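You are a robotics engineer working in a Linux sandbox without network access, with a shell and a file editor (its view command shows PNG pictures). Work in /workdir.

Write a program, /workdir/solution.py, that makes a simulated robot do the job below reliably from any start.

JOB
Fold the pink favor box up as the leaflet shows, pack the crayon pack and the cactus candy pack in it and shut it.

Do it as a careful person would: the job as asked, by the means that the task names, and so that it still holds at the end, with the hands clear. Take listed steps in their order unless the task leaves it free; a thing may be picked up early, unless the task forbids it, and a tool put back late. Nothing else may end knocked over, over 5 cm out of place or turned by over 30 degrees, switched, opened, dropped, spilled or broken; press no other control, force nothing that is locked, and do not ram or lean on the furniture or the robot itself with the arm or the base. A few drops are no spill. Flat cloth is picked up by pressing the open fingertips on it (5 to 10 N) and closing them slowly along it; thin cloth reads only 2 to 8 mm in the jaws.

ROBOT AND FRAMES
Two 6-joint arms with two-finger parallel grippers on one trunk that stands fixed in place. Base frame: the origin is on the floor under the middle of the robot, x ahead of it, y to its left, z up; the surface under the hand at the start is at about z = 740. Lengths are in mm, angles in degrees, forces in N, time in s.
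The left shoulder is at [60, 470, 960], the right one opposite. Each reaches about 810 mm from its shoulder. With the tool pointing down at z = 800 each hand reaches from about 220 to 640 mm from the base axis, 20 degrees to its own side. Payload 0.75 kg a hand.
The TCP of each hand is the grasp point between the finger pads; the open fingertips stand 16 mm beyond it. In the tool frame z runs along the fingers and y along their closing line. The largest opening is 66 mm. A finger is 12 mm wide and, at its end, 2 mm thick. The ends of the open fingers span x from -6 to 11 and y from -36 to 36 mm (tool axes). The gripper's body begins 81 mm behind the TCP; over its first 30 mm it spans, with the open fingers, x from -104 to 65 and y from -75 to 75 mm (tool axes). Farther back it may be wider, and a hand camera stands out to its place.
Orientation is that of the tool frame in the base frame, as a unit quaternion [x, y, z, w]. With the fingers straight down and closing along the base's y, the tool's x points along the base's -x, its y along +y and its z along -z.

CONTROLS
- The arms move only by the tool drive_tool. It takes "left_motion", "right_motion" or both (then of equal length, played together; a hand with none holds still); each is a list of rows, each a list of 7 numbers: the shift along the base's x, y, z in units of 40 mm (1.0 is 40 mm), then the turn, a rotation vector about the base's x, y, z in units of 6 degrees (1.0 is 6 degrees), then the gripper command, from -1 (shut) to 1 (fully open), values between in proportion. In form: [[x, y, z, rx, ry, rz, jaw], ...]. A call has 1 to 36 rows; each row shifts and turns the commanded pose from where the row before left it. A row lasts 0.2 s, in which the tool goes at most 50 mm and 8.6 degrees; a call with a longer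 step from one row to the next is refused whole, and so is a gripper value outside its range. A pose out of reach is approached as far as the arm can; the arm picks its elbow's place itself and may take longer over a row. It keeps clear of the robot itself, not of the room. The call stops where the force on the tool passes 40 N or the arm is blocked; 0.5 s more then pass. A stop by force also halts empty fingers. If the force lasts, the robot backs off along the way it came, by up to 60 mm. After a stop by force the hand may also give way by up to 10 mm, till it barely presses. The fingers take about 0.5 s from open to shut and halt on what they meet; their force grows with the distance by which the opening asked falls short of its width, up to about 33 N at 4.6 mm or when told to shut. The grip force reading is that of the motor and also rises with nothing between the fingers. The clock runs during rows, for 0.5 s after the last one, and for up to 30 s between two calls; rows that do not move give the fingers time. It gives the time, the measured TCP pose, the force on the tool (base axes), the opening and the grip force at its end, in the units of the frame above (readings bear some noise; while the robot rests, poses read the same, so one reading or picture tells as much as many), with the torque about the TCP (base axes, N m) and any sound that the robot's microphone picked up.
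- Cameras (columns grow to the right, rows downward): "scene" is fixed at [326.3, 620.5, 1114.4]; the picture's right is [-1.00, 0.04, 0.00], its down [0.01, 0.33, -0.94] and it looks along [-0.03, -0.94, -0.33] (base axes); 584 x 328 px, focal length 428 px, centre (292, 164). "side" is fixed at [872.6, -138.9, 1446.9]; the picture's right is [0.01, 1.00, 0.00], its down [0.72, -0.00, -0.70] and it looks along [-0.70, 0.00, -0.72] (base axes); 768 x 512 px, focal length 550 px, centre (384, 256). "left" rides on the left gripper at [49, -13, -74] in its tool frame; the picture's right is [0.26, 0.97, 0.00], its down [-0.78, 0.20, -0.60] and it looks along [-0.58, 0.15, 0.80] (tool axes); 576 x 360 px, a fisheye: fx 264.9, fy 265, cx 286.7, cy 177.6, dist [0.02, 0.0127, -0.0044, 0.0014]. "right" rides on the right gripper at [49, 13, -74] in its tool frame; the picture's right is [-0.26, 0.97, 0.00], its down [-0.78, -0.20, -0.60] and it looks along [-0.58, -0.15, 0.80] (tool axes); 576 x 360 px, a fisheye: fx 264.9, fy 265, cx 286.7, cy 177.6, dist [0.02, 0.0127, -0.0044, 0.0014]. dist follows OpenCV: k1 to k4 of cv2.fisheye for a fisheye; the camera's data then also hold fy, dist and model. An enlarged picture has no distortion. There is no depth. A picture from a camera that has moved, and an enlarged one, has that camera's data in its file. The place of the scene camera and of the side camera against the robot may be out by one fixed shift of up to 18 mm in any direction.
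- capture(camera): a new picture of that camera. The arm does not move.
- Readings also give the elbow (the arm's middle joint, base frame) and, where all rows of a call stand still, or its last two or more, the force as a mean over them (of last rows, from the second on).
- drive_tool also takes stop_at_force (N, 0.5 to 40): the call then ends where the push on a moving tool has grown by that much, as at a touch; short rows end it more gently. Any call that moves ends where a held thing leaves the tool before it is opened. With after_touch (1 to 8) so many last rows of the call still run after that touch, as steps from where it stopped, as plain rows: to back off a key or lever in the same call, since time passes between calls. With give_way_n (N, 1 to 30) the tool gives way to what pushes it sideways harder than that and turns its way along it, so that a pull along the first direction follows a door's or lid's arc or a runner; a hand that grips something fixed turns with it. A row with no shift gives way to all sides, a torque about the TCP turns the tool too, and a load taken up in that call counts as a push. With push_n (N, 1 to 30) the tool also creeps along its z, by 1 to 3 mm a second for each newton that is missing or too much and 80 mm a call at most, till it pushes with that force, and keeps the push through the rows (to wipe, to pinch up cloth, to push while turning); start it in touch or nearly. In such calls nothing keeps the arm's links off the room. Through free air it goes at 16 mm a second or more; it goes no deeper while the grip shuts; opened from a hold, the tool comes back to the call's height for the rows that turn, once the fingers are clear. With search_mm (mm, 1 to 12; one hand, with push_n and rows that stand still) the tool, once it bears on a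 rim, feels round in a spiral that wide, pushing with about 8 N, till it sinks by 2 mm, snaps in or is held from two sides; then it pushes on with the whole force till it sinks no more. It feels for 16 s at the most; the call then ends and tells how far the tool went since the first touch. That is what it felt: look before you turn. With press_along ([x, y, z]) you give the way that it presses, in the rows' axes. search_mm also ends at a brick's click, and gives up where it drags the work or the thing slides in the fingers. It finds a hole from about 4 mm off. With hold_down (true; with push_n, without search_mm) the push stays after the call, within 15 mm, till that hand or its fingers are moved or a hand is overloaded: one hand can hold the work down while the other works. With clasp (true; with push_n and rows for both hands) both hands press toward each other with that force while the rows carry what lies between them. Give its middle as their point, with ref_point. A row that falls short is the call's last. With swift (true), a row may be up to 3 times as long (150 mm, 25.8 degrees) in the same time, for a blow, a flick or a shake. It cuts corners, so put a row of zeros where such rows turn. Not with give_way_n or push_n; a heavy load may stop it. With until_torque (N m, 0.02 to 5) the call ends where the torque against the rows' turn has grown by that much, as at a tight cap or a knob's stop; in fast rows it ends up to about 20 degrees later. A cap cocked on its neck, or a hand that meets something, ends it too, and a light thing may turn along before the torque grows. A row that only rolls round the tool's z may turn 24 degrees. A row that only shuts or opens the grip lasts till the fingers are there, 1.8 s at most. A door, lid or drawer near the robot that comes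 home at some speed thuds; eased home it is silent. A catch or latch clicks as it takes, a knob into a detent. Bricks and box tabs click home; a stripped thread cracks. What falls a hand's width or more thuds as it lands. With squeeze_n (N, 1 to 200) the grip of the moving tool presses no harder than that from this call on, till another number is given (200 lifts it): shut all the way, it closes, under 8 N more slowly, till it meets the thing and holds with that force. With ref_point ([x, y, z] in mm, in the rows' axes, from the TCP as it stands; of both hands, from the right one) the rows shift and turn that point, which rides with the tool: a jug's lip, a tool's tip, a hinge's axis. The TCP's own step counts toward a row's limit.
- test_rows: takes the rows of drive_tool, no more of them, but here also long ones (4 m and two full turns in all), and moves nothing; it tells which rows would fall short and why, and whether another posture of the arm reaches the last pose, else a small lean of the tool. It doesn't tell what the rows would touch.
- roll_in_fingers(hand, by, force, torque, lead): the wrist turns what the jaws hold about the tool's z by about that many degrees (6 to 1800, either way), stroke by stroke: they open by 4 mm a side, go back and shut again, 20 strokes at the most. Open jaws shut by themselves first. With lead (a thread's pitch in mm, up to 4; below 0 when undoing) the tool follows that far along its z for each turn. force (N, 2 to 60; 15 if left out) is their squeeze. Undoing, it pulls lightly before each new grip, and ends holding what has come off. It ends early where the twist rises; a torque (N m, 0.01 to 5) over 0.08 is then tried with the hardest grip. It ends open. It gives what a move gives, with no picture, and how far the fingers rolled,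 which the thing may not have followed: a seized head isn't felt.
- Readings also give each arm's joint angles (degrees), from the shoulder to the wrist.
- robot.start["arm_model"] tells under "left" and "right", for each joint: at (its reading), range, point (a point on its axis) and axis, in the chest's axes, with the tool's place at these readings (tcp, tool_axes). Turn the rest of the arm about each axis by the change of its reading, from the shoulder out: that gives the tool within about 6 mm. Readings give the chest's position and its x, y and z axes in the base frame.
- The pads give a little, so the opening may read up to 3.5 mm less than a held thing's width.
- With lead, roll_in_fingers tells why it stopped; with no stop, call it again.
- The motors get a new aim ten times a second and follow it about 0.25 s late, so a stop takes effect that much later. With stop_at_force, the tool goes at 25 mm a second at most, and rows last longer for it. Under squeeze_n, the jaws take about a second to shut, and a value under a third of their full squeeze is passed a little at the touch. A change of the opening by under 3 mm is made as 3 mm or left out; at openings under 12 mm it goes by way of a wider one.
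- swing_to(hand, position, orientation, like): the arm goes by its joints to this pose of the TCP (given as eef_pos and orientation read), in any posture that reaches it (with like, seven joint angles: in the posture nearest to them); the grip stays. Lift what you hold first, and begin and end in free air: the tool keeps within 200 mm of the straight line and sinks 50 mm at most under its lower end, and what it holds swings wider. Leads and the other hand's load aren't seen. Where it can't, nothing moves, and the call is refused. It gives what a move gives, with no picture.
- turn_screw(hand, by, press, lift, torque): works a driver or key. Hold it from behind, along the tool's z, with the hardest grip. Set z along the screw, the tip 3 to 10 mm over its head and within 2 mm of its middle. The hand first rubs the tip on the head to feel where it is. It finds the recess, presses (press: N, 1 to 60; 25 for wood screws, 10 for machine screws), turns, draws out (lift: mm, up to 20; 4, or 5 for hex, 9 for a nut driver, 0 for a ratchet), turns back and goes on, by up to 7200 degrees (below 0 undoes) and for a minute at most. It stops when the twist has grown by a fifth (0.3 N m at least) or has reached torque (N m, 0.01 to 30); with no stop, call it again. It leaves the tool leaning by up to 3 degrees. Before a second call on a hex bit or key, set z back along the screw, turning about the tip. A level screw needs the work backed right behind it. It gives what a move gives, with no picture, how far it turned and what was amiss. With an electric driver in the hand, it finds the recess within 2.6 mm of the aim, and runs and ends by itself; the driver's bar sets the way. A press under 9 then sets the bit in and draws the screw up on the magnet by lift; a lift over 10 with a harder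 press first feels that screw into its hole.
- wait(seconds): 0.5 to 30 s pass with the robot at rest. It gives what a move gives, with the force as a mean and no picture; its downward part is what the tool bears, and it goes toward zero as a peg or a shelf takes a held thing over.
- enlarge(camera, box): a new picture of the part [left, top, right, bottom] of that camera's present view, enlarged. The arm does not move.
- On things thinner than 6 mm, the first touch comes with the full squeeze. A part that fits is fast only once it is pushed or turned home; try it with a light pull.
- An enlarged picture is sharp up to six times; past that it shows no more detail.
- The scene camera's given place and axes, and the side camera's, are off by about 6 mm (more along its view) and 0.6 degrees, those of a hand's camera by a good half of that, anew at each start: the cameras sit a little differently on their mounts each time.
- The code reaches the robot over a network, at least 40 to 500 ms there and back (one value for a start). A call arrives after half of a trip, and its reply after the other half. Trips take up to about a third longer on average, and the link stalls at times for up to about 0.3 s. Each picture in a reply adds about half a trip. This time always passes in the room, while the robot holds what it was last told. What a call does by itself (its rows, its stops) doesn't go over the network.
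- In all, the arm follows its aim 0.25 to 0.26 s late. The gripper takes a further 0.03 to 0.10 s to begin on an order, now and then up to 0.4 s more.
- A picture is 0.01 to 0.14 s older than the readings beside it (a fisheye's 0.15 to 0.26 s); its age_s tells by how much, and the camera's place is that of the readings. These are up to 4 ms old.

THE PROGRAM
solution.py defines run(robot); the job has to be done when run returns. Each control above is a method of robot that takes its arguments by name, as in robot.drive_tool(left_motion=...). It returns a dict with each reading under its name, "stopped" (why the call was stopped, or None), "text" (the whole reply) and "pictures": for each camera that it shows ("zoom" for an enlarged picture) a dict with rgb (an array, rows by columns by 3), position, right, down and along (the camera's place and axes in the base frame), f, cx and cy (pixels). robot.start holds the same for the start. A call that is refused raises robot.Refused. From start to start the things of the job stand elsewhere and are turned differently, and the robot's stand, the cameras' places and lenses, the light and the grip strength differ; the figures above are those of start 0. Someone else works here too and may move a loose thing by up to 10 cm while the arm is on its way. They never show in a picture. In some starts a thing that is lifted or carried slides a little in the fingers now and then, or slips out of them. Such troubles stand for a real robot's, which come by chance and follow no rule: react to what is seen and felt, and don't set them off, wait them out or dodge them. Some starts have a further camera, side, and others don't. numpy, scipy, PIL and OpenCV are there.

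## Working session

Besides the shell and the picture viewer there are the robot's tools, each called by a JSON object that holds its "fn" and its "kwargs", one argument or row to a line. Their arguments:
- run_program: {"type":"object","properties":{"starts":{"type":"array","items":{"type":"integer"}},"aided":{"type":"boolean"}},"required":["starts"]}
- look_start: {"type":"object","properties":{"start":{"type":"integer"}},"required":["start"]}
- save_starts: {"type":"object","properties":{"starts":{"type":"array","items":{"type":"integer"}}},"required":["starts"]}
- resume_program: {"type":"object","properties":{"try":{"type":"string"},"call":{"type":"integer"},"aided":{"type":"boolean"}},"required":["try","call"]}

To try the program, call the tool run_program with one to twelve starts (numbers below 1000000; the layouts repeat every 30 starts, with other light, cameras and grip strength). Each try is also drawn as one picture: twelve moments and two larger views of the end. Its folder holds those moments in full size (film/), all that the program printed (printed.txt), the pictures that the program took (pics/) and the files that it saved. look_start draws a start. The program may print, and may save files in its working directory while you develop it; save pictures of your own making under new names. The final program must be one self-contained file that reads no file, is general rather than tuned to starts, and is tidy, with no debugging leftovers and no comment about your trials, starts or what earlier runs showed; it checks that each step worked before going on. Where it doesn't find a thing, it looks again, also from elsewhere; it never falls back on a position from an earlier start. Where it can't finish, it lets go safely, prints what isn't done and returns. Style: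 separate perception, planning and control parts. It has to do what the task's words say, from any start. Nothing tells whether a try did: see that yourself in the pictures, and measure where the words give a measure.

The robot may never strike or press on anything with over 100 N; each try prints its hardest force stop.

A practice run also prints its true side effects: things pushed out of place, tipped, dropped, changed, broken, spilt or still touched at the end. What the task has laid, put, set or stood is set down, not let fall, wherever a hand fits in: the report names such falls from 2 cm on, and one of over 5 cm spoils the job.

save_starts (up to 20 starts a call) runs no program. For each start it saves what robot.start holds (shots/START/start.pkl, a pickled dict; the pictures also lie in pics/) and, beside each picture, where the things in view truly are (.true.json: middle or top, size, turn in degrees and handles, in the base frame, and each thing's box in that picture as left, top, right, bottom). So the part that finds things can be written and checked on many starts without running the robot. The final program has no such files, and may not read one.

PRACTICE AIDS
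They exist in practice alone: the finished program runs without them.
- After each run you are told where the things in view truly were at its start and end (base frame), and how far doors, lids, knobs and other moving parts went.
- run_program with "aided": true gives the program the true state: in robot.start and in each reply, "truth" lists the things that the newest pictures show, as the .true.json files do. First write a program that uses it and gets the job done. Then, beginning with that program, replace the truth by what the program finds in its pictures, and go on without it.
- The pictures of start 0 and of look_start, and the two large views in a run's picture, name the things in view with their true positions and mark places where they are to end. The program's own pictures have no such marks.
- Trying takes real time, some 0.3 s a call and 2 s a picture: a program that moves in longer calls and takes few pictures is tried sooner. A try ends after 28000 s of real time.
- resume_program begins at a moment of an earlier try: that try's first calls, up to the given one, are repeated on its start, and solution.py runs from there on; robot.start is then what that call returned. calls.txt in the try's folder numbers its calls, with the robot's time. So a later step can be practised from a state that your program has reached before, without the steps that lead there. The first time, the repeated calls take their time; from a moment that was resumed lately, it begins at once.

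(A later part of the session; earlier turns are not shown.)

```bash
cd /workdir && cat src/d_planning.py
```

```text
# =============================================================================
# Planning
# =============================================================================

BACKWARD, OUTWARD, INWARD = (1, 0, 0), (0, 1, 0), (0, -1, 0)


class Hand:
    """Makes one hand's waypoints. Places are (toward the lid, outward, up) in the box's frame."""

    def __init__(self, arm, tracker):
        self.arm, self.tracker = arm, tracker
        self.name, self.side = arm.hand, SIDE[arm.hand]

    def vector(self, shift):
        return rot_z(self.tracker.place()[2]) @ (np.array(shift) * (1, self.side, 1))

    def point(self, place):
        return np.r_[self.tracker.place()[:2], TABLE] + self.vector(place)

    def to(self, *pose, **more):
        return Key(self.name, *pose, **more)

    def at(self, place, lean=None, opening=None, speed=150, **more):
        axes = lean and rot_z(self.tracker.place()[2]) @ attitude(self.name, *lean)
        return self.to(self.point(place), axes, opening, speed, **more)

    def by(self, shift, speed=150, **more):
        return self.to(self.arm.aim()[0] + self.vector(shift), speed=speed, **more)

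    def aside(self, lean=(20, 0, 90)):
        x, y, _ = self.tracker.place()
        return self.to((np.clip(x - 10, 330, 390), y + 190 * self.side, TABLE + 115), attitude(self.name, *lean), OPEN, swing=True)

    def jaws(self, opening):
        return self.to(opening=opening)

    def push(self, force, **more):
        return self.to(force=-force * UP, **more)

    def pause(self, seconds):
        return self.to(rows=seconds / 0.2)

    def lift_off(self, height):
        """Ease off a push, rise straight up and open."""
        position = self.arm.pose()[0]
        return [self.to(position, force=0), self.to(position + 20 * UP, rows=1.5), self.to(position + height * UP, opening=OPEN)]

    def finger(self, place, lean, opening, other, speed=50, **more):
        """One fingertip at a place, with the second one toward `other`."""
        key = self.at(place, lean, opening, speed, **more)
        key.position += key.axes[:, 1] * np.sign(key.axes[:, 1] @ self.vector(other)) * opening / 2
        return key

    def astride(self, angle, radius, out, back, up=0.52, speed=50, opening=OPEN, hinge=FLOOR_U, roll=None):
        """Jaws round the side edge of a panel that stands at `angle`, with the lower finger behind it."""
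        roll = roll or min(angle, 105)
        body = self.vector((back, np.sqrt(1 - back ** 2 - up ** 2), up))
        normal = self.vector((-sin(roll), 0, cos(roll)))
        jaws = unit(normal - body * (normal @ body))
        place = self.point((hinge + radius * cos(angle), out, HALF_CARD + radius * sin(angle)))
        axes = np.c_[self.side * np.cross(jaws, body), -self.side * jaws, -body]
        return self.to(place + jaws * opening / 2 - HALF_CARD * normal, axes, opening, speed)

    def with_lid(self, key, angle):
        """A key for the upright lid, carried along as the lid is lowered by `angle`."""
        hinge, turn = self.point((FLOOR_U, 0, HALF_CARD + WALL)), rotation(-self.side * angle * self.vector(OUTWARD))
        key.position, key.axes = hinge + turn @ (key.position - hinge), turn @ key.axes
        return key


class Job:
    """The steps of the job. Each one checks its result, raises Setback if it is amiss, and can be done again."""

    PARKING = np.array([500.0, 385.0])
    WORKPLACE = np.array([372.0, 0.0, 0.0])
    HOLDING = (20, 0, -90)

    def __init__(self, robot):
        self.tracker = Tracker()
        self.driver = Driver(robot, self.tracker)
        self.hands = {name: Hand(arm, self.tracker) for name, arm in self.driver.arms.items()}
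        self.left, self.right = self.both = self.hands["left"], self.hands["right"]
        self.stand = np.zeros((0, 2))
        self.packs = {}

    def steps(self):
        left, right = self.both
        return [("find the blank and the packs", self.survey),
                ("make room round the blank", self.make_room),
                ("lay the blank straight", self.straighten),
                ("lift the lid's edge", self.pry_wing),
                ("crease the front and the back wall", self.crease_walls),
                ("fold the front wall up", self.fold_front),
                ("fold the left ears in", self.fold_ears, left, right),
                ("fold the right ears in", self.fold_ears, right, left),
                ("roll the left wall in", self.close_left_side),
                ("press the left wall's tabs home", self.seat_side, left),
                ("roll the right wall in", self.close_right_side),
                ("press the right wall's tabs home", self.seat_side, right),
                ("pack the crayons", self.pack, "crayon pack"),
                ("pack the candy", self.pack, "candy pack"),
                ("fold the lid's wings in", self.fold_wings),
                ("shut the lid", self.shut_lid)]

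    # ---- shared moves

    def move(self, *keys, **options):
        self.driver.move(*keys, **options)

    def fold(self, name):
        return self.tracker.fold(name)

    def look(self, folds=None, slide=4.0):
        """Bring what is known up to date; `folds` are the angles that should have changed."""
        self.tracker.expect(folds or {})
        pictures = [self.driver.picture(hand) for hand in SIDE]
        pictures.append(self.driver.scene_picture(self.left.point((40, 0, 50)), 300))
        if self.tracker.update(pictures, slide)[1] < GOOD_FIT:
            raise Setback("the box does not look as it should")
        return pictures

    def approach(self, plan, folds=None):
        """Go through the planned keys, look from there, and follow the box if it isn't where it was."""
        self.move(*plan(), free=True)
        for _ in range(3):
            self.look(folds)
            keys, folds = {key.hand: key for key in plan()}.values(), None
            off = max(np.linalg.norm(key.position - self.hands[key.hand].arm.aim()[0]) for key in keys)
            if off > 30:
                raise Setback("the box has been moved")
            self.move(*keys, exact=True)
            if off < 8:
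                return

    def room(self, keys):
        return min(room(key.hand, key.position, key.axes, self.stand) for key in keys)

    def easiest(self, options):
        """The first list of keys that leaves the arm room, or else the one with the most room."""
        return max(options, key=lambda keys: min(self.room(keys), 0))

    def back_off(self):
        """Let go, draw the fingers out along their length and go aside; a hand that holds the box goes last."""
        for hand in sorted(self.both, key=lambda hand: hand.arm.width - hand.arm.opening > 1.2 or hand.arm.force.any()):
            if hand.arm.width - hand.arm.opening > 35:
                self.move(hand.to(np.r_[hand.arm.aim()[0][:2], TABLE + 80]), hand.at((-25, 50, 80)), hand.at((-25, 240, 80)),
                          hand.at((-25, 240, 6), speed=80))
            position, axes = hand.arm.aim()
            back = position - 70 * axes[:, 2]
            high = np.r_[back[:2], max(back[2], TABLE + 130)]
            self.move(hand.push(0), hand.jaws(np.clip(hand.arm.width + 12, 38, OPEN)), hand.pause(0.4), hand.to(back, speed=70),
                      hand.to(high), hand.to(hand.aside().position + 15 * UP), hand.aside(), free=True, squeeze_n=200)

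    def recover(self):
        """After a setback, get clear and find out how the box is now."""
        self.back_off()
        self.look({name: angle for name, angle in self.tracker.folds().items() if abs(angle) > 4 or "ear" in name or "wing" in name}, slide=20)

    # ---- finding things

    def survey(self):
        pictures = [self.driver.picture(hand) for hand in SIDE]
        unsighted = {p.camera for p in pictures if not self.tracker.sight_fingers(p)}
        self.tracker.find_blank(pictures + [self.driver.scene])
        self.tracker.update(pictures + [self.driver.scene], 1)
        x, y, _ = self.tracker.place()
        for out, height, lean in ((170, 240, (0, 0, 0)), (115, 110, (15, 0, -90)), (170, 90, (50, 0, 0)),
                                  (130, 90, (30, 0, 90)), (140, 120, (0, 0, 180, -8))):
            self.move(*[hand.to((np.clip(x, 330, 360), y / 2 + hand.side * out, TABLE + height),
                                attitude(hand.name, *lean), OPEN, swing=True) for hand in self.both], free=True)
            views = self.look(slide=0.3)
            unsighted = {p.camera for p in views if p.camera in unsighted and not self.tracker.sight_fingers(p)}
            pictures += views
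        self.stand = np.vstack([find_stand(self.tracker, picture) for picture in pictures[:4]])
        for name in PACKS:
            self.spot(name, pictures, 30)

    def spot(self, name, pictures, tolerance):
        """Note where a pack is, if one of the pictures shows it whole."""
        seen = [pack for pack in (find_pack(self.tracker, p, name) for p in pictures) if pack and pack[2] < tolerance]
        if seen:
            self.packs[name] = min(seen, key=lambda pack: pack[2])[:2]
        return bool(seen)

    def search(self, name):
        """Look for a pack from several places above its side of the table."""
        hand = self.hands[PACKS[name][0]]
        for x, out, turn in ((400, 330, 180), (340, 330, 0), (420, 120, 0), (380, 120, 180), (350, 480, 90), (520, 380, 90)):
            self.move(hand.to((x, hand.side * out, TABLE + 240), attitude(hand.name, 0, 0, turn), OPEN, swing=True), free=True)
            if self.spot(name, [self.driver.picture(hand.name)], 30):
                return
        raise Setback(f"the {name} is not to be seen")

    # ---- packs

    def pick(self, name, goal, goal_headings, pitches):
        """Grip a pack so that it can be set down at `goal`, and return the key for that."""
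        hand = self.hands[PACKS[name][0]]

        def wrist_travel(keys):
            return np.abs(np.diff([hand.arm.joints[5]] + [arm_joints(k.hand, k.position, k.axes)[5] for k in keys])).sum()

        def plan(middle, heading):
            options = []
            for pitch in pitches:
                lean = attitude(hand.name, 0, 0, 180, pitch)
                options += sorted(([hand.to(np.r_[middle, TABLE + 7], rot_z(heading + flip) @ lean, speed=80),
                                    hand.to(np.r_[goal, TABLE + 7], rot_z(turned) @ lean)]
                                   for flip in (0, 180) for turned in goal_headings), key=wrist_travel)
            return self.easiest(options)

        near = False
        for _ in range(12):
            if name not in self.packs:
                self.search(name)
            expected = self.packs.pop(name)
            grip = plan(*expected)[0]
            if self.room([grip]) < -6:
                self.draw_out(name, expected[0])
                near = False
                continue
            above = grip.position + grip.axes @ ((4, 0, -30) if near else (20, 0, -100))
            self.move(hand.to(above, grip.axes, OPEN, swing=True), free=True, exact=near)
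            seen = self.spot(name, [self.driver.picture(hand.name)], 16)
            off = np.linalg.norm(self.packs[name][0] - expected[0]) if seen else np.inf
            if near and off < 6:
                grip, goal = plan(*self.packs[name])
                self.move(grip, hand.jaws(0), hand.pause(0.8), squeeze_n=8)
                self.check_grip(name)
                return goal
            if near and not seen:
                self.packs[name] = expected
            near = off < 30
        raise Setback(f"the {name} could not be made out")

    def draw_out(self, name, middle):
        """Press on a pack that lies where it can't be gripped, and draw it toward the open table."""
        hand = self.hands[PACKS[name][0]]
        top = np.r_[middle, TABLE + PACKS[name][3]]
        way = 70 * unit(np.r_[(420, 370 * hand.side) - middle, 0])
        axes = self.easiest([[hand.to(top - 15 * UP, attitude(hand.name, 0, back, turn))]
                             for back in (0, 15, -15, 30, -30) for turn in (0, 90, 180)])[0].axes
        self.move(hand.to(top + 60 * UP, axes, 0, swing=True), hand.to(top + 12 * UP), exact=True)
        self.driver.press([hand.name], 7, PACKS[name][3])
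        self.move(hand.to(hand.arm.aim()[0] + way, speed=50))
        self.move(*hand.lift_off(70), free=True)

    def check_grip(self, name):
        hand, _, width, _ = PACKS[name]
        if not -6 < self.hands[hand].arm.width - width < 3:
            raise Setback(f"the {name} is not in the fingers")

    def make_room(self):
        for name, (side, length, width, _) in PACKS.items():
            hand = self.hands[side]
            if name not in self.packs:
                self.search(name)
            middle, heading = self.packs[name]
            if hand.side * middle[1] - (length * abs(sin(heading)) + width * abs(cos(heading))) / 2 > 325:
                continue
            place = self.PARKING * (1, hand.side)
            goal = self.pick(name, place, (30 * hand.side, 210 * hand.side), (0, 15, -15, 30, -30))
            self.move(hand.by((0, 0, 15), 60), hand.to(goal.position + 15 * UP, goal.axes, swing=True), free=True)
            self.check_grip(name)
            self.move(hand.to(goal.position - UP, speed=40), hand.pause(0.2), hand.jaws(OPEN), hand.pause(0.2),
                      hand.to(goal.position + 70 * UP), hand.aside(), squeeze_n=200)
            self.packs[name] = place, 30 * hand.side

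    # ---- the flat blank

    def straighten(self):
        foot = np.sort(np.r_[self.stand[np.abs(self.stand[:, 1]) < 90, 0], [700] * 11])[10]
        self.slide(np.array([np.clip(foot - 276, 285, 316), 5, 0]))

    def slide(self, goal, slack=1.0):
        """Press on both side walls and draw the blank to a place (x, y, yaw)."""
        def way(hand):
            start, options = self.tracker.place(), []
            rows = max(np.abs((goal - start) / (60, 60, 30)).max(), 0.5)
            for u, out, back in product((0, 35, 82), (6, 14, 22, 30), (0, 10, 20)):
                options.append([hand.to((x, y, TABLE) + rot_z(yaw) @ (u, 115 * hand.side, 0),
                                        attitude(hand.name, out, back, -hand.side * yaw), rows=rows)
                                for x, y, yaw in np.linspace(start, goal, 7)])
            return self.easiest(options)

        def above(height, opening, **more):
            return [hand.to(key.position + height * UP, key.axes, opening, **more)
                    for hand in self.both for key in way(hand)[:1]]

        for attempt in range(6):
            if np.abs((goal - self.tracker.place()) / (7, 15, 4)).max() < slack + attempt / 10:
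                return
            if attempt == 0:
                self.approach(lambda: above(60, OPEN, swing=True))
            self.move(*above(20, 0), *above(12, 0), free=True)
            self.driver.press(SIDE, 12)
            keys = way(self.left) + way(self.right)
            for key in keys:
< truncated lines 302-378 >
...ing=36), exact=True)
        self.driver.press(["right"], 18)
        self.move(*map(edge, (19, 25, 30, 40, 50)))
        self.move(*[face(*step) for step in ((73, 60), (88, 50), (105, 40), (125, 35), (136, 30))], face(150, 30, 20))
        for angle in (155, 160):
            if left.arm.pose()[0][2] > TABLE + 29 and max(left.arm.load, right.arm.load) < 30:
                self.move(face(angle, 30, 15))
        self.move(left.pause(6))
        self.move(*[face(angle, 45, speed) for angle, speed in ((150, 70), (120, 70), (95, 40), (70, 30))],
                  left.finger((-75, 56, 80), (25, -10, -90), 45, BACKWARD, 100))
        self.move(left.at((-60, 128, 95), opening=OPEN),
                  right.push(0), right.at((25, 75, 70)), right.at((-10, 150, 90), (25, 0, 90), OPEN), free=True)
        self.look({"front": 84, "left front ear": -6, "right front ear": -6})
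        if self.fold("front") < 78:
            raise Setback("the front wall does not stand")

    def hold_floor(self, hand):
        """Press the floor down, with a finger that keeps the front wall from tipping inward."""
        self.move(hand.at((-15, 30, 65), opening=26), hand.at((-22, 12, 10)), free=True)
        self.driver.press([hand.name], 20)

    def fold_ears(self, hand, helper):
        """Sweep and pinch the front ear, then scoop the back ear over."""
        front_ear, back_ear = f"{hand.name} front ear", f"{hand.name} back ear"

        def front(along, out, inside, opening, speed, **more):
            place = outer_face("front", along, -out, {"front": self.fold("front")}, -HALF_CARD - inside)
            return hand.at(place, (8, 0, -90, -12), opening, speed, **more)

        def back(angle, along=36, gap=0, speed=50, **more):
            place = outer_face("left back ear", along, -28 - max(gap, 0) / 2, {"back": self.fold("back"), "left back ear": angle}, gap)
            return hand.finger(place, (50, 0, 0, -20), OPEN, INWARD, speed, **more)

        self.slide(self.WORKPLACE, 2.5)
        self.move(hand.aside((8, 0, -90, -12)), helper.aside(self.HOLDING), free=True)
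        self.approach(lambda: [front(80, 128, -20, OPEN, 150), helper.at((-10, 42, 90), self.HOLDING, OPEN)])
        self.hold_floor(helper)
        if self.fold(front_ear) < 70:
            self.move(front(65, 88, -36, 0, 120), front(25, 88, -36, 0, 100), front(21, 116, -24, 0, 80),
                      front(16, 118, 12, 56, 50), front(20, 85, 10, 52, 60), front(22, 54, 6, 42, 60))
            self.move(front(22, 54, 8, 6, 50), hand.pause(0.2))
            if hand.arm.width > 11:
                raise Setback("the ear has jammed")
            self.move(front(22, 56, 22, 40, 50), front(35, 106, 22, 45, 70), front(90, 125, 20, 45, 150))
            self.tracker.expect({front_ear: 91})
        if self.fold(back_ear) < 70:
            self.approach(lambda: [back(0, 75, -55, 150, swing=True), back(0, 66, 12, 80)])
            self.move(back(0, 38, 12), *[back(angle) for angle in (30, 60, 90, 120, 150, 175)], back(175, gap=-5))
            self.move(*[back(angle, speed=80) for angle in (150, 120, 80)], back(70, 80, speed=120))
            self.tracker.expect({back_ear: 91})
        if hand is self.left:
            self.move(helper.push(0), helper.at((-10, 42, 90)), helper.at((-10, 150, 100), opening=OPEN), hand.aside(), free=True)
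        self.look()
        if min(self.fold(front_ear), self.fold(back_ear)) < 70:
            raise Setback("an ear stands out")

    # ---- side walls

    def close_left_side(self):
        """Hold the back wall upright, lift the box by it to get under the left side, and roll that in."""
        left, right = self.both
        if not left.arm.force.any():
            self.slide(self.WORKPLACE, 2.5)
            self.move(right.aside(), free=True)
            self.approach(lambda: [left.aside(self.HOLDING), left.at((-10, 42, 90), self.HOLDING)])
            self.hold_floor(left)
        self.approach(lambda: [right.astride(60, 90, 170, 0.4, 0.5, 150), right.astride(24, 68, 160, 0.4, 0.45, 120)])
        self.move(right.astride(24, 68, 70, 0.4, 0.45, 80), right.astride(60, 52, 70, 0.45, 0.42),
                  right.astride(98, 36, 70, 0.45, 0.42))
        grip = right.astride(92, 36, 58, 0, 0.42, opening=6, roll=90)
        self.move(right.astride(98, 36, 66, 0.3, 0.42, opening=40), right.astride(98, 36, 58, 0, 0.42, opening=30),
                  grip, right.jaws(0), right.pause(0.4), left.push(12))
        self.move(left.push(0), left.at((-25, 40, 90)), left.at((-25, 170, 100)), left.aside(), free=True)
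        self.look({"back": 88, "right back ear": 170})
        self.raise_side(left, 28, [right.by((0, 0, 22), 40)], [right.by((0, 0, 0), 40), right.push(15)])
        self.roll_side(left)
        self.move(right.push(0), right.jaws(40), right.pause(0.2), right.by((0, 20, 25), 60), right.by((0, 90, 45), 80),
                  right.at((10, 190, 115)), right.aside(), free=True)
        self.check_side(left)

    def close_right_side(self):
        """Hold the locked left wall, push the pried wing back, tip the box to get under the right side, and roll that in."""
        left, right = self.both

        def wall(lean, opening=0, up=0):
            return left.at((-10, 88 + 42 * sin(lean) - 3 * cos(lean), 42 * cos(lean) + 3 * sin(lean) + up),
                           (lean, 0, 180, -10), opening, 50)

        self.approach(lambda: [left.at((-10, 85, 85), (0, 0, 180, -10), OPEN, swing=True)])
        self.move(wall(0, 40), left.jaws(0), left.pause(0.4))
        self.move(right.at((0, 150, 118), (50,), 0, swing=True), right.at((5, 106, 118)), right.at((74, 106, 118), speed=70),
                  right.pause(0.4), right.at((30, 110, 118)), right.at((15, 160, 110)), free=True)
        self.tracker.expect({"right wing": 0, "lid": -2, "right back ear": 130})
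        self.raise_side(right, -5, [wall(9, up=3)], [wall(-1), left.push(15)])
        self.roll_side(right)
        self.move(left.push(0), left.jaws(40), left.by((0, 0, 50)), left.aside(), free=True)
        self.check_side(right)

    def raise_side(self, hand, u, lift, lower):
        def under(angle, radius=95, speed=60, **more):
            place = (u * max(0, 1 - angle / 60), FLOOR_V + radius * cos(angle), max(5, HALF_CARD + radius * sin(angle)))
            return hand.finger(place, (50,), OPEN, INWARD, speed, **more)

        if self.fold(f"{hand.name} outer") > 32:
            return
        self.approach(lambda: [under(15, 145, 150, swing=True)])
        self.move(under(0, 135, 80), exact=True)
        self.move(*lift)
        self.move(under(0, 92, 50))
        self.move(*lower)
        self.move(*[under(angle) for angle in (15, 30, 50, 70, 85, 98)])
        self.move(under(80, speed=90), under(55, speed=90), under(45, 150, 120))

    def roll_side(self, hand):
        """Roll a side wall over its ears, pinch it flat and draw it down, so that its tabs enter the floor."""
        def finger(out, up, lean, opening=OPEN, speed=40, **more):
            return hand.finger((0, out, up), (lean, 0, 180, -10), opening, OUTWARD, speed, **more)

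        def behind(outer, top, lean, along, gap=0, speed=40, **more):
            place = outer_face("left inner", along, 0, {"left outer": outer, "left top": top}, gap)
            return finger(*place[1:], lean, OPEN, speed, **more)

        self.driver.heard = ""
        self.approach(lambda: [behind(42, 2, 8, 45, 40, 150, swing=True), behind(42, 2, 8, 40, 20, 80)],
                      {f"{hand.name} outer": 44})
        self.move(behind(60, 5, 14, 30, 12), behind(80, 8, 17, 15, 4), behind(90, 35, 17, 14),
                  behind(90, 70, 12, 15, speed=30), finger(65, 50, 3, speed=30))
        self.move(finger(62, 36, -2, 33), finger(62, 9, -3, 33))
        self.move(finger(85, 10, -3, 0), hand.pause(0.4))
        self.move(hand.pause(0.4), finger(85, 4, -3, 0), hand.push(14, rows=3), squeeze_n=6)
        self.move(hand.push(0), finger(65, 8, -3, 40), finger(65, 75, -3, 40, 100), squeeze_n=200)

    def seat_side(self, hand):
        self.move(hand.at((-10, 79, 85), (-5, 0, 90, -8), 0), hand.at((-10, 79, 66)), exact=True)
        self.driver.press([hand.name], 22, 58)
        self.move(hand.push(0), hand.at((-10, 79, 85)), hand.at((-10, 150, 110)), hand.aside(), free=True)
        if self.driver.heard.count("click") < 2:
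            raise Setback("the tabs have not clicked")
        self.tracker.expect({f"{hand.name} {part}": 90 for part in ("outer", "top", "inner", "back ear", "front ear")}, 1)
        self.look()

    def check_side(self, hand):
        self.look({f"{hand.name} {part}": 90 for part in ("outer", "top", "inner")})
        if self.fold(f"{hand.name} outer") < 80:
            raise Setback(f"the {hand.name} wall has sprung open")

    # ---- packing

    def pack(self, name):
        """Carry a pack low over the table, lift it over the wall in front of the wing and set it on the floor."""
        hand, width = self.hands[PACKS[name][0]], PACKS[name][2]
        lean = (0, 0, 180, -12)
        self.pick(name, hand.point((3, 29, 0))[:2], self.tracker.place()[2:], (-12,))
        self.move(hand.by((0, 0, 15), 60), hand.at((-15, 190, 22), lean, swing=True), free=True)
        self.look()
        self.check_grip(name)
        self.move(hand.at((-20, 150, 78), lean), hand.at((-20, 50, 78)), hand.at((3, 29, 78)), exact=True)
        self.check_grip(name)
        self.move(hand.at((3, 29, 9), speed=80))
        self.move(hand.jaws(width + 8), hand.pause(0.4), hand.at((3, 29, 70)), hand.at((-10, 29, 100), opening=OPEN),
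                  free=True, squeeze_n=200)
        pictures = self.look()
        self.move(hand.at((-20, 170, 110)), hand.aside(), free=True)
        if max(area_in_box(self.tracker, picture, name) for picture in pictures) < 1200:
            raise Setback(f"the {name} is not in the box")

    # ---- the lid

    def pinch_wing(self, hand, lean, sweep, height):
        """Sweep a wing round the lid's edge and pinch it against the lid.

        The box first turns along in the other hand's grip, so the finger follows it until the wing gives.
        """
        wing = f"{hand.name} wing"

        def finger(u, out, opening, speed=60, up=sweep, **more):
            return hand.with_lid(hand.finger((u, out, up), lean, opening, BACKWARD, speed, **more), self.fold("lid"))

        for _ in range(3):
            inward, pinch = [finger(22, 60, 46), finger(34, 50, 32, up=height)], finger(54, 50, 0, up=height)
            if self.fold(wing) < 55:
                self.move(finger(82, 150, 1, 120, swing=True), finger(80, 112, 1, 100), free=True)
                self.move(finger(48, 111, 20), finger(20, 104, 48))
                for _ in range(3):
                    self.look({wing: 45}, slide=10)
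                    if (hand.arm.aim()[0] - finger(26, 102, 48).position) @ hand.vector(BACKWARD) < 4:
                        break
                    self.move(finger(24, 102, 48))
            else:
                self.move(finger(22, 150, 52, 120, swing=True), free=True)
            self.move(finger(18, 90, 54), finger(16, 77, 56), *inward)
            self.move(pinch, hand.pause(0.4))
            if 3.8 < hand.arm.width < 9:
                return
            self.move(hand.jaws(40), hand.by((0, 110, 10), 80), free=True)
            self.look({wing: 45}, slide=10)
        raise Setback("the wing was not caught")

    def fold_wings(self):
        """Each hand holds the lid while the other folds a wing; the left one keeps its pinch."""
        left, right = self.both
        self.approach(lambda: [left.at((56, 170, 120), (70, 0, -90), OPEN, swing=True),
                               right.at((40, 185, 125), (70, 0, 90), OPEN, swing=True)])
        if self.fold("left wing") > 55:
            self.move(right.at((0, 130, 60), (40,), 0, swing=True), right.at((0, 94, 35), speed=60), free=True)
            self.pinch_wing(left, (70, 0, -90), 122, 128)
        else:
            self.move(left.at((56, 150, 116), opening=50), left.at((56.5, 48, 116), speed=90), left.jaws(0), left.pause(0.4),
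                      right.at((80, 170, 120), opening=0))
            if not 0.8 < left.arm.width < 4:
                raise Setback("the lid is not in the fingers")
            self.pinch_wing(right, (70, 0, 90), 116, 116)
            self.move(left.jaws(40), left.by((0, 105, 0)), free=True)
            self.look({"right wing": 170}, slide=10)
            self.pinch_wing(left, (70, 0, -90), 122, 128)
            self.move(right.by((-10, 2, 0), 60, opening=50), right.by((-14, 50, 12), 80, opening=OPEN))
        self.move(right.at((40, 150, 145), opening=OPEN), free=True)
        self.look({"right wing": 100, "left wing": 170}, slide=10)

    def shut_lid(self):
        """Tilt the lid, bend its flap under, lower it so that the flap dips behind the front wall, and press it down."""
        left, right = self.both

        def lid(angle, opening=0, out=0, **more):
            return left.with_lid(left.at((54, 50 + out * cos(20), 128 + out * sin(20)), (70, 0, -90), opening, 70, **more), angle)

        def tuck(u, up, pitch=-15, speed=60, **more):
            return right.finger((u, -15, up), (12, 0, -90, pitch), OPEN, BACKWARD, speed, **more)

        if left.arm.opening > 0:
            self.fold_wings()
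        self.move(*map(lid, np.linspace(self.fold("lid"), 48, 5)[1:]), right.at((0, 160, 190)))
        self.look({"lid": 48})
        self.move(tuck(-48, 185, -5, 150, swing=True), tuck(-53, 158, -10), free=True)
        self.move(tuck(-62, 125), tuck(-60, 95), tuck(-50, 75), tuck(-20, 80))
        self.move(tuck(-30, 70, rows=3), tuck(-40, 60, rows=3), lid(58, rows=3), lid(68, rows=3))
        self.look({"lid": 68, "tuck": 108})
        if self.fold("tuck") < 95:
            raise Setback("the flap is not behind the front wall")
        self.move(tuck(-66, 72), tuck(-70, 110), right.at((-30, 0, 125)), right.at((-30, 0, 115), (0, 0, -90), 0),
                  right.at((-30, 0, 86), speed=60))
        self.move(left.jaws(16), left.pause(0.2), lid(68, 16, 80))
        self.move(right.at((-30, 0, 60), speed=40), right.push(15), right.pause(1))
        self.move(right.push(0), right.at((-30, 25, 120)), right.at((-30, 150, 130)), right.aside(), left.aside(), free=True)
        self.look({"lid": 90, "tuck": 90, "left wing": 100})
        if self.fold("lid") < 82:
            raise Setback("the lid does not stay shut")


def run(robot):
    job = Job(robot)
    steps, setbacks = job.steps(), []
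    while steps and len(setbacks) < 5:
        _, step, *arguments = steps[0]
        try:
            if setbacks:
                job.recover()
            step(*arguments)
            steps, setbacks = steps[1:], []
        except Setback as setback:
            setbacks.append(setback)
    if steps:
        with suppress(Setback):
            job.back_off()
        print(f"Gave up, as {setbacks[-1]}. Not done: {'; '.join(step[0] for step in steps)}.")
```

```bash
cd /workdir && sed -n 298,384p src/d_planning.py
```

```text
            self.move(*above(20, 0), *above(12, 0), free=True)
            self.driver.press(SIDE, 12)
            keys = way(self.left) + way(self.right)
            for key in keys:
                key.position[2] = self.hands[key.hand].arm.aim()[0][2]
            strain = np.array([hand.arm.miss() for hand in self.both])
            self.move(*keys)
            lags = np.clip(strain - [hand.arm.miss() for hand in self.both], -12, 12)
            self.move(*[hand.to(hand.arm.aim()[0] + (lag[0], lags[:, 1].mean(), 0), speed=50)
                        for hand, lag in zip(self.both, lags)])
            self.move(*[key for hand in self.both for key in hand.lift_off(58)], free=True)
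            self.tracker.expect_place(*goal)
            self.look()
        raise Setback("the blank does not follow the fingers")

    def pry_wing(self):
        """Draw the right wing's edge against a fingertip that stands on the table, and raise it with that finger."""
        left, right = self.both
        u, edge, span = 178, 122.6, 46
        if self.fold("right wing") > 7:
            return
        self.approach(lambda: [right.finger((u, edge + 6, 45), (10,), OPEN, INWARD, 150, swing=True),
                               left.at((u, 60, 45), (35, 0, 90), OPEN, swing=True)])
        self.move(right.finger((u, edge + 6, 10), (10,), OPEN, INWARD, 120), left.at((u, 60, 12)), exact=True)
        self.driver.press(["right"], 10, 0)
        self.driver.press(["left"], 14)
        sunk = right.arm.miss()[2]
        self.move(left.by((0, -18, 0), 30), right.pause(0.6), right.by((0, -6, sunk), rows=1, force=0))
        self.move(*[right.by((0, -6 - span * (1 - cos(a)), sunk + 1.3 * span * sin(a)), 25) for a in range(0, 46, 5)])
        self.move(right.by((0, 35, 5), 60), right.by((-10, 55, 40)),
                  left.pause(0.2), left.push(0), left.by((0, 0, 50)), free=True)
        self.look({"right wing": 14})
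        if self.fold("right wing") < 7:
            raise Setback("the wing lies flat")

    def crease_walls(self):
        """Lift the lid twice: with the front wall held down, then with the floor held down."""
        left, right = self.both
        holding = (0, 0, 180, 15)
        self.move(left.at((-40, 20, 70), (10, 0, 135), OPEN, swing=True),
                  right.finger((172, 160, 60), (56,), OPEN, INWARD, 150, swing=True), free=True)
        self.approach(lambda: [left.at((-69, -30, 40), holding), right.finger((172, 140, 25), (56,), OPEN, INWARD, 100)])
        self.move(left.at((-69, -30, 12)), right.finger((172, 132, 5), (56,), OPEN, INWARD, 60), exact=True)
        self.driver.press(["left"], 19)
        self.move(*[right.finger(place, (56,), OPEN, INWARD, 40) for place in ((172, 90, 5), (170, 62, 10))])
        self.move(*[right.astride(angle, 222, 60, back, speed=90, hinge=-FLOOR_U)
                    for angle, back in ((10, 0.1), (25, 0.2), (40, 0.3), (55, 0.35))], right.pause(1))
        self.move(*[right.astride(angle, 222, 60, back, speed=110, hinge=-FLOOR_U)
                    for angle, back in ((40, 0.3), (25, 0.2), (10, 0.15))])
        u = max(-32, 272 - self.tracker.place()[0])
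        self.move(left.push(0), left.by((0, 0, 45)), left.at((u, 10, 55), (20, 0, 110), 40),
                  left.at((u, 10, 15), (25, 0, 90)), free=True)
        self.driver.press(["left"], 20)
        self.move(*[right.astride(*pose, speed=70) for pose in
                    ((45, 95, 58, 0.35), (70, 75, 55, 0.4), (85, 55, 50, 0.4), (80 - 0.7 * u, 47, 50, 0.4))], right.pause(1))
        self.move(right.astride(70, 55, 62, 0.35, 0.4, 80), right.astride(38, 65, 64, 0.35, 0.42, 80))
        self.move(left.push(0), left.by((0, 0, 50)), left.at((-20, 130, 70), opening=OPEN),
                  right.astride(38, 70, 160, 0.35, 0.42, 100), right.at((0, 170, 80), (25, 0, 40)), free=True)
        self.look({"front": 16, "back": 38, "lid": 0}, slide=10)
        if self.fold("front") < 10 or self.fold("back") < 26:
            raise Setback("the walls are not creased")

    # ---- walls and ears

    def fold_front(self):
        """Hook the front wall far over the floor and keep it there, so that it springs back to upright."""
        left, right = self.both
        lean = (0, -10, -90)

        def edge(angle):
            return left.finger(outer_face("front", 54.2, -26, {"front": angle}) + (14, 0, -12), lean, OPEN, BACKWARD, 30)

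        def face(angle, opening, speed=50):
            return left.finger(outer_face("front", 44, -26, {"front": angle}),
                               (min(25, 0.6 * (angle - 50)), -10, -90), opening, BACKWARD, speed)

        self.slide(self.WORKPLACE)
        self.move(left.finger((-100, 60, 70), lean, OPEN, BACKWARD, 150, swing=True),
                  right.at((20, 80, 70), (37, 0, 90), OPEN, swing=True), free=True)
        self.approach(lambda: [left.finger((-117, 26, 40), lean, OPEN, BACKWARD, 150), right.at((28, 60, 40))])
        self.move(left.finger((-115, 26, 6), lean, OPEN, BACKWARD, 100), right.at((28, 44, 12), opening=36), exact=True)
        self.driver.press(["right"], 18)
        self.move(*map(edge, (19, 25, 30, 40, 50)))
        self.move(*[face(*step) for step in ((73, 60), (88, 50), (105, 40), (125, 35), (136, 30))], face(150, 30, 20))
        for angle in (155, 160):
            if left.arm.pose()[0][2] > TABLE + 29 and max(left.arm.load, right.arm.load) < 30:
                self.move(face(angle, 30, 15))
```

```bash
cd /workdir && cat src/a_geometry.py src/c_control.py
```

```text
"""Fold the pink favor box, pack the crayons and the candy in it and shut it.

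Parts: geometry (arms and box), perception (pictures to poses), control (poses to
rows) and planning (the steps of the job). Units: mm, degrees, N, s.
"""
import re
from contextlib import suppress
from itertools import product

import cv2
import numpy as np
from scipy.ndimage import map_coordinates
from scipy.spatial import cKDTree
from scipy.spatial.transform import Rotation

# =============================================================================
# Geometry
# =============================================================================

SIDE = {"left": 1, "right": -1}
OTHER = {"left": "right", "right": "left"}
TABLE = 740.0
UP = np.array([0.0, 0.0, 1.0])

UPPER_ARM = np.array([60.0, 0.0, 300.0])
FOREARM = 300.0
TIP = 16.0  # from the TCP to the fingertips
HAND = 199.7 + TIP  # from the wrist to the fingertips
JOINT_LOW = np.array([-175, -104, 18, -175, -105, -175])
JOINT_HIGH = np.array([175, 70, 178, 175, 126, 175])
OPEN = 66.0


def cos(angle):
    return np.cos(np.radians(angle))


def sin(angle):
    return np.sin(np.radians(angle))


def unit(vectors):
    return vectors / (np.linalg.norm(vectors, axis=-1, keepdims=True) + 1e-12)


def rot_y(angle):
    c, s = cos(angle), sin(angle)
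    return np.array([[c, 0, s], [0, 1, 0], [-s, 0, c]])


def rot_z(angle):
    c, s = cos(angle), sin(angle)
    return np.array([[c, -s, 0], [s, c, 0], [0, 0, 1]])


def rotation(vector):
    return Rotation.from_rotvec(vector, degrees=True).as_matrix()


def rotation_vector(matrix):
    return Rotation.from_matrix(matrix).as_rotvec(degrees=True)


def attitude(hand, out=0, back=0, turn=0, pitch=0):
    """Axes of a hand that points down, with its body leaning out to its side and away from the robot.

    At turn 0 the jaws close across and the camera is on the robot's side, at turn 90 it is outside.
    """
    s = SIDE[hand]
    return rot_y(pitch) @ rotation([-s * out, back, 0]) @ rot_z(-s * turn) @ np.diag([-1.0, 1.0, -1.0])


def shoulder(hand):
    return np.array([60.0, 470.0 * SIDE[hand], 960.0])


def arm_chain(hand, joints):
    """Fingertip position, tool axes, joint axes and joint places at these joint angles."""
    s = -SIDE[hand]
    base = rot_z(s * joints[0])
    upper = base @ rot_y(joints[1])
    fore = upper @ rot_y(joints[2])
    roll = fore @ rot_z(s * joints[3])
    pitch = roll @ rot_y(joints[4])
    tool = pitch @ rot_z(s * joints[5])
    root = shoulder(hand)
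    elbow = root + upper @ UPPER_ARM
    wrist = elbow + fore[:, 2] * FOREARM
    axes = np.array([s * UP, base[:, 1], base[:, 1], s * fore[:, 2], roll[:, 1], s * tool[:, 2]])
    return wrist + tool[:, 2] * HAND, tool, axes, np.array([root, root, elbow, wrist, wrist, wrist])


def arm_joints(hand, tip, tool, like=None):
    """Joint angles for a fingertip pose: nearest to `like`, or else with the wrist bent down."""
    s = -SIDE[hand]
    wrist = tip - tool[:, 2] * HAND - shoulder(hand)
    reach, upper = np.linalg.norm(wrist), np.linalg.norm(UPPER_ARM)
    kink = np.degrees(np.arctan2(UPPER_ARM[0], UPPER_ARM[2]))
    at_shoulder, at_elbow = np.degrees(np.arccos(np.clip([
        (upper ** 2 + reach ** 2 - FOREARM ** 2) / (2 * upper * reach),
        (reach ** 2 - upper ** 2 - FOREARM ** 2) / (2 * upper * FOREARM)], -1, 1)))
    heading = np.degrees(np.arctan2(wrist[1], wrist[0]))
    lift = np.degrees(np.arctan2(np.hypot(*wrist[:2]), wrist[2])) - at_shoulder - kink
    bend = at_elbow + kink
    m = (rot_z(heading) @ rot_y(lift + bend)).T @ tool
    options = [np.r_[s * heading, lift, bend, np.degrees([
        s * np.arctan2(f * m[1, 2], f * m[0, 2]),
        f * np.arccos(np.clip(m[2, 2], -1, 1)),
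        s * np.arctan2(f * m[2, 1], -f * m[2, 0])])] for f in (1, -1)]
    return options[0] if like is None else min(options, key=lambda q: np.abs(q - like).sum())


def gravity_torque(hand, joints):
    """Rough torque (N m) that the arm's weight puts on each joint."""
    _, tool, axes, places = arm_chain(hand, joints)
    torque = np.zeros(6)
    for mass, centre, n in ((0.8, (places[1] + 2 * places[2]) / 3, 2),
                            (0.7, (places[2] + places[3]) / 2, 3),
                            (0.8, places[3] + 85 * tool[:, 2], 5)):
        lever = (centre - places[:n]) / 1000
        torque[:n] += 9.81 * mass * (axes[:n, 1] * lever[:, 0] - axes[:n, 0] * lever[:, 1])
    return torque


# Outermost points of a gripper, in tool axes from the fingertips, and the upper front edge of the robot's base.
HULL = np.array([(x, s * y, z) for s in (1, -1) for x, y, z in (
    (8, 35, 0), (-24, 58, -58), (24, 58, -58), (-35, 75, -100), (29, 75, -100),
    (64, 24, -95), (-104, 26, -106), (-117, 26, -130), (-37, 38, -245))])
BASE_X, BASE_Z = 150.0, 833.0


def room(hand, tip, tool, stand):
    """Least margin (about mm) of a pose to the arm's limits, the robot's base and the leaflet's stand."""
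    joints, hull = arm_joints(hand, tip, tool), tip + HULL @ tool.T
    margins = [594 - np.linalg.norm(tip - HAND * tool[:, 2] - shoulder(hand)),
               3 * np.minimum(joints - JOINT_LOW, JOINT_HIGH - joints).min() - 24,
               3 * joints[4] - 45,
               np.linalg.norm(np.maximum(hull[:, ::2] - (BASE_X, BASE_Z), 0), axis=1).min() - 40]
    for x, y, z in hull:
        margins.append(stand[np.abs(stand[:, 1] - y) < 25, 0].min(initial=np.inf) + 0.3 * (z - TABLE) - x - 12)
    return min(margins)


# The box frame has its origin under the floor's middle, u toward the lid and v to the left.
HALF_CARD = 1.4
FLOOR_U, FLOOR_V, WALL = 56.5, 88.3, 55.0


def cut_blank():
    """Panel name -> parent, hinge place and heading in the parent, outline (along, across)."""
    def mirrored(half):
        return half + [(a, -b) for a, b in half[::-1]]

    ear = [(0, 2.5), (48.2, 2.5), (52, 6.5), (52, 36.1), (27, 50.3), (0, 51.9)]
    wing = [(0, 1.4), (8.1, 3), (15.2, 6.6), (23.6, 13.7), (30.8, 21.9), (38.2, 33.2),
            (46, 46.7), (46, 85.1), (0, 102)]
    inner = [(0, 53.3), (52.4, 50.7), (52.4, 41), (55.4, 38.5), (55.4, 20.8), (52.4, 17.8)]
    front = [(0, 85), (54.2, 85), (54.2, 10.5), (49, 9.1), (45.2, 5.3), (43.8, 0.1)]
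    tuck = [(0, 72.2), (26, 72.2), (33.2, 71), (40.8, 65.8), (45.4, 58.7), (46.9, 51)]
    panels = {
        "floor": (None, (0, 0), 0, mirrored([(-FLOOR_U, FLOOR_V), (FLOOR_U, FLOOR_V)])),
        "front": ("floor", (-FLOOR_U, 0), 180, mirrored(front)),
        "back": ("floor", (FLOOR_U, 0), 0, mirrored([(0, 85), (55.1, 85)])),
        "lid": ("back", (55.1, 0), 0, mirrored([(0, 77.3), (109.4, 77.3)])),
        "tuck": ("lid", (109.4, 0), 0, mirrored(tuck))}
    for side, s in SIDE.items():
        panels.update({
            f"{side} front ear": ("front", (0, -85 * s), -90 * s, [(a, s * b) for a, b in ear]),
            f"{side} back ear": ("back", (0, 85 * s), 90 * s, [(a, -s * b) for a, b in ear]),
            f"{side} outer": ("floor", (0, FLOOR_V * s), 90 * s, mirrored([(0, 57.6), (WALL, 57.6)])),
            f"{side} top": (f"{side} outer", (WALL, 0), 0, mirrored([(0, 53.6), (6.8, 53.3)])),
            f"{side} inner": (f"{side} top", (6.8, 0), 0, mirrored(inner)),
            f"{side} wing": ("lid", (0, 76.6 * s), 90 * s, [(a, -s * b) for a, b in wing])})
    return panels


PANELS = cut_blank()
HINGES = list(PANELS)[1:]


def panel_frames(angles, origin=np.zeros(3), axes=np.eye(3)):
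    """Origin and axes (along, across, inward normal) of each panel at these fold angles."""
    frames = {"floor": (origin + HALF_CARD * axes[:, 2], axes)}
    for name in HINGES:
        parent, place, heading, _ = PANELS[name]
        point, turn = frames[parent]
        frames[name] = (point + turn[:, :2] @ place, turn @ rot_z(heading) @ rot_y(-angles.get(name, 0)))
    return frames


def outer_face(name, along, across, angles, gap=0.0):
    """Point (box frame) that lies `gap` off the outer face of a panel."""
    point, axes = panel_frames(angles)[name]
    return point + axes @ [along, across, -HALF_CARD - gap]


# Pack name -> the hand on its side, length, width, height.
PACKS = {"crayon pack": ("left", 92.0, 46.0, 18.0), "candy pack": ("right", 80.0, 50.0, 20.0)}


# =============================================================================
# Control
# =============================================================================

class Setback(Exception):
    """A step did not go as planned."""


class Key:
    """A waypoint for the middle of a hand's fingertips. What is left out stays as it is.

    `force` is a push to be kept up, `rows` a fixed duration; with `swing` the
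    wrist turns by its joints and not by the shortest way.
    """

    def __init__(self, hand, position=None, axes=None, opening=None, speed=150, force=None, rows=None, swing=False):
        self.hand, self.position, self.axes, self.opening, self.force = hand, position, axes, opening, force
        self.speed, self.rows, self.swing = speed, rows, swing


class Arm:
    """Turns true fingertip poses into rows, making up for the joints' errors, friction and softness."""

    STIFFNESS = np.array([120, 330, 300, 30, 55, 20.0])  # N m per radian
    WORTH_TRIMMING = np.array([0.07, 0.07, 0.1, 0.4, 0.25, 0.6])

    def __init__(self, hand, reply, tracker):
        self.hand, self.tracker = hand, tracker
        self.opening = OPEN
        self.heading = np.zeros(6)
        # How far the command leads the reading: friction and sag of each joint, and an offset of the pose.
        self.lag = np.r_[0.15, 0.9, 0.5, 0.15, 0.2, 0.15, 0, -0.07, 0, 0, 0, 0, np.zeros(6)]
        self.lag_covariance = np.diag(np.r_[0.1, 0.25, 0.2, 0.1, 0.1, 0.1, 0, 0.04, 0.06, 0.3, 0.3, 0, [0] * 6] ** 2)
        self.read(reply)
        self.restart()

    def read(self, reply):
        tool = Rotation.from_quat(reply[self.hand + "_orientation"]).as_matrix()
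        self.joints = arm_joints(self.hand, reply[self.hand + "_eef_pos"] + TIP * tool[:, 2], tool,
                                 np.delete(reply[self.hand + "_joint angles"], 2))
        self.width = reply[self.hand + "_grip_width"]
        self.load = np.linalg.norm(reply[self.hand + "_contact_force"])

    def restart(self):
        """Take the measured pose as the commanded one, as the robot does after a stop."""
        self.sent = self._tcp(self.joints)
        self.stay()
        self.lag[12:], self.lag_covariance[12:], self.lag_covariance[:, 12:] = 0, 0, 0
        self.lag_covariance[12:, 12:] = np.diag([12, 12, 25, 0.4, 0.4, 0.4])

    def stay(self):
        """Drop the rows that were not sent and aim at where the hand is."""
        self.command, self.target = self.sent, self.joints
        self.force, self.residue = np.zeros(3), np.zeros(6)

    def confirm(self, rows):
        for row in np.array(rows):
            self.sent = self._advance(self.sent, row)

    @staticmethod
    def _advance(pose, row):
        return pose[0] + 40 * row[:3], rotation(6 * row[3:6]) @ pose[1]

    def _tcp(self, joints):
        tip, tool = arm_chain(self.hand, joints)[:2]
        return tip - TIP * tool[:, 2], tool

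    def _error(self, joints):
        return self.tracker.joint_error(self.hand, joints, self.heading)

    def aim(self):
        return arm_chain(self.hand, self.target + self._error(self.target))[:2]

    def pose(self):
        return arm_chain(self.hand, self.joints + self._error(self.joints))[:2]

    def miss(self):
        return self.pose()[0] - self.aim()[0]

    def _swing(self, start, tool, end, end_tool):
        """Tool axes along a straight way on which the wrist's joints turn evenly."""
        first, last = arm_joints(self.hand, start, tool), arm_joints(self.hand, end, end_tool)
        count = int(np.abs(last - first).max() / 15) + 1
        for share in np.arange(1, count + 1) / count:
            joints = first + (last - first) * share
            for _ in range(4):
                tip, _, axes, places = arm_chain(self.hand, joints)
                slope = np.cross(axes[:3], tip - places[:3])
                miss = start + (end - start) * share - tip
                joints[:3] += np.degrees(np.linalg.solve(slope @ slope.T + 400 * np.eye(3), slope @ miss))
            yield share, arm_chain(self.hand, joints)[1]

    def path(self, keys):
        """One pose for each row of a smooth way through the keys."""
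        position, tool = self.aim()
        times, values, tools = [0.0], [np.r_[position, self.opening, self.force]], [tool]
        for key in keys:
            start, end = values[-1], values[-1].copy()
            for part, value in ((slice(0, 3), key.position), (3, key.opening), (slice(4, 7), key.force)):
                if value is not None:
                    end[part] = value
            end_tool = tools[-1] if key.axes is None else key.axes
            for share, tool in list(self._swing(start[:3], tools[-1], end[:3], end_tool)) if key.swing else [(1, end_tool)]:
                step = start + (end - start) * share - values[-1]
                times.append(times[-1] + (key.rows or max(
                    0.02, np.linalg.norm(step[:3]) / (0.2 * key.speed), abs(step[3]) / 20,
                    np.linalg.norm(step[4:]) / 14, np.linalg.norm(rotation_vector(tool @ tools[-1].T)) / 7)))
                values.append(values[-1] + step)
                tools.append(tool)
        pace = np.ones(int(np.ceil(times[-1] + 2.6)))
        pace[0], pace[-3:] = 0.5, (0.55, 0.27, 0.08)
        poses = []
        for time in np.cumsum(pace) / pace.sum() * times[-1]:
            i = min(np.searchsorted(times, time), len(times) - 1) - 1
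            share = (time - times[i]) / (times[i + 1] - times[i])
            poses.append((values[i] + (values[i + 1] - values[i]) * share,
                          rotation(rotation_vector(tools[i + 1] @ tools[i].T) * share) @ tools[i]))
        return poses

    def row(self, values, tool):
        """The row that leads to the next pose of a path."""
        joints = arm_joints(self.hand, values[:3], tool, self.target)
        nearly = joints - self._error(self.target)
        step = joints - self._error(nearly) - self.target
        self.heading = np.clip(self.heading + step / 0.15, -1, 1)
        self.residue *= np.exp(-np.abs(step).max() / 12)
        self.target, self.opening, self.force = joints - self._error(nearly), values[3], values[4:]
        tip, _, axes, places = arm_chain(self.hand, joints)
        flex = np.degrees(np.cross(axes, tip - places) @ self.force / 1000 / self.STIFFNESS)
        lead = self.lag[:6] * self.heading + self.lag[6:12] * gravity_torque(self.hand, joints) + self.residue
        position, tool = self._tcp(np.clip(self.target + lead + flex, JOINT_LOW + 2, JOINT_HIGH - 2))
        shift = np.round((position + self.lag[12:15] - self.command[0]) / 40, 2)
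        turn = np.round(rotation_vector(rotation(self.lag[15:]) @ tool @ self.command[1].T) / 6, 2)
        row = np.r_[shift, turn, np.clip(2 * self.opening / OPEN - 1, -1, 1)]
        self.command = self._advance(self.command, row)
        return row

    def learn(self):
        """Update the lag from where the arm has come to rest in free air."""
        position, tool = self._tcp(self.joints)
        axes, places = arm_chain(self.hand, self.joints)[2:]
        slope = np.r_[np.radians(np.cross(axes, position - places)).T, axes.T]
        lead = np.r_[self.command[0] - position, rotation_vector(self.command[1] @ tool.T)]
        design = np.c_[slope * self.heading, slope * gravity_torque(self.hand, self.joints), np.eye(6)]
        noise = slope @ np.diag(np.square([0.15, 0.4, 0.3, 0.6, 0.6, 0.6])) @ slope.T + 0.05 * np.eye(6)
        cross = self.lag_covariance @ design.T
        gain = cross @ np.linalg.inv(design @ cross + noise)
        self.lag += gain @ (lead - design @ self.lag)
        self.lag_covariance -= gain @ cross.T
        self.residue = np.linalg.solve(slope.T @ slope + 0.01 * np.eye(6), slope.T @ (lead - design @ self.lag))

    def trim(self):
        """Turn round the joints that have gone too far."""
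        miss = self.target - self.joints
        back = (np.abs(miss) > self.WORTH_TRIMMING) & (np.sign(miss) != self.heading)
        self.heading[back], self.residue[back] = np.sign(miss[back]), 0


class Driver:
    """Moves both arms and takes pictures."""

    def __init__(self, robot, tracker):
        self.robot = robot
        self.arms = {hand: Arm(hand, robot.start, tracker) for hand in SIDE}
        self.scene = Picture("scene", robot.start["pictures"]["scene"])
        self.heard = ""

    def _rows(self, paths):
        """Rows along the paths, and for each row the number of its pose."""
        rows, numbers = {hand: [] for hand in paths}, []
        for i in range(max(map(len, paths.values()))):
            step = {hand: self.arms[hand].row(*path[min(i, len(path) - 1)]) for hand, path in paths.items()}
            parts = 1 + int(max(max(np.linalg.norm(r[:3]) / 1.2, np.linalg.norm(r[3:6]) / 1.39) for r in step.values()))
            numbers += [i] * parts
            for hand, row in step.items():
                for part in np.diff(np.round(np.linspace(np.zeros(6), row[:6], parts + 1), 2), axis=0):
                    rows[hand].append(np.round(np.r_[part, row[6]], 2).tolist())
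        return rows, numbers

    def _send(self, rows, options):
        """Play one call's rows; returns why they were cut short, if they were."""
        try:
            reply = self.robot.drive_tool(**{hand + "_motion": rows[hand] for hand in rows}, **options)
        except self.robot.Refused as refusal:
            return f"refused: {refusal}"
        self.heard += str(reply.get("heard") or "")
        reason = reply["stopped"]
        for hand, arm in self.arms.items():
            arm.read(reply)
            arm.confirm(rows.get(hand, []))
            if reply["stopped"] or any(hand in name and "out of reach" in name for name in reply):
                arm.restart()
                reason = reason or "a pose was out of reach"
        return reason

    def _play(self, paths, options, slips=3):
        """Follow the paths, and go on where a stop only says that card has slid between the jaws."""
        rows, numbers = self._rows(paths)
        holds = {hand: arm.path([Key(hand)]) for hand, arm in self.arms.items() if hand not in paths}
        for first in range(0, len(numbers), 36):
            reason = self._send({hand: rows[hand][first:first + 36] for hand in rows}, options)
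            slid = re.search(r"row (\d+).*held thing", reason or "")
            if slid and slips:
                done = numbers[min(first + int(slid.group(1)), len(numbers)) - 1]
                rest = {hand: path[done:] + 2 * path[-1:] for hand, path in paths.items()}
                return self._play({**holds, **rest}, options, slips - 1)
            if reason:
                for hand in paths:
                    self.arms[hand].stay()
                raise Setback(reason)

    def move(self, *keys, free=False, exact=False, **options):
        """Move the hands through their keys. With `free` they end in free air; `exact` then trims the miss."""
        hands = [hand for hand in SIDE if any(key.hand == hand for key in keys)]
        self._play({hand: self.arms[hand].path([key for key in keys if key.hand == hand]) for hand in hands}, options)
        for hand in hands if free or exact else []:
            self.arms[hand].learn()
        off = [hand for hand in hands if exact and np.linalg.norm(self.arms[hand].miss()) > 2]
        if off:
            for hand in off:
                self.arms[hand].trim()
            self.move(*map(Key, off))

    def press(self, hands, force, height=2 * HALF_CARD):
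        """Lower the fingertips onto a level surface and keep pressing on it."""
        arms, keys = [self.arms[hand] for hand in hands], []
        for arm in arms:
            position, tool = arm.aim()
            position[2] = TABLE + height + abs(tool[2, 1]) * arm.opening / 2 + 5 * abs(tool[2, 0])
            keys += [Key(arm.hand, position, speed=50), Key(arm.hand, rows=1), Key(arm.hand, force=-force * UP)]
        self.move(*keys)
        keys = [Key(arm.hand, arm.aim()[0] + arm.miss() * UP, speed=50) for arm in arms if arm.miss()[2] < -3]
        if keys:
            self.move(*keys)

    def picture(self, hand, data=None):
        arm = self.arms[hand]
        return Picture(hand, data or self.robot.capture(camera=hand)["pictures"][hand],
                       (arm.joints.copy(), arm.heading.copy()))

    def scene_picture(self, point, radius):
        """The scene camera's view of what lies within `radius` of a point."""
        ray = (point - self.scene.position) @ self.scene.axes
        middle, half = self.scene.pixels(ray[None])[0], radius * self.scene.focal * (1, 0.7) / ray[2]
        size = np.array(self.scene.table.shape[::-1])
        box = np.r_[np.clip(middle - half, 0, size - 40), np.clip(middle + half, 40, size)]
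        return Picture("scene", self.robot.enlarge(camera="scene", box=box.astype(int).tolist())["pictures"]["zoom"])
```

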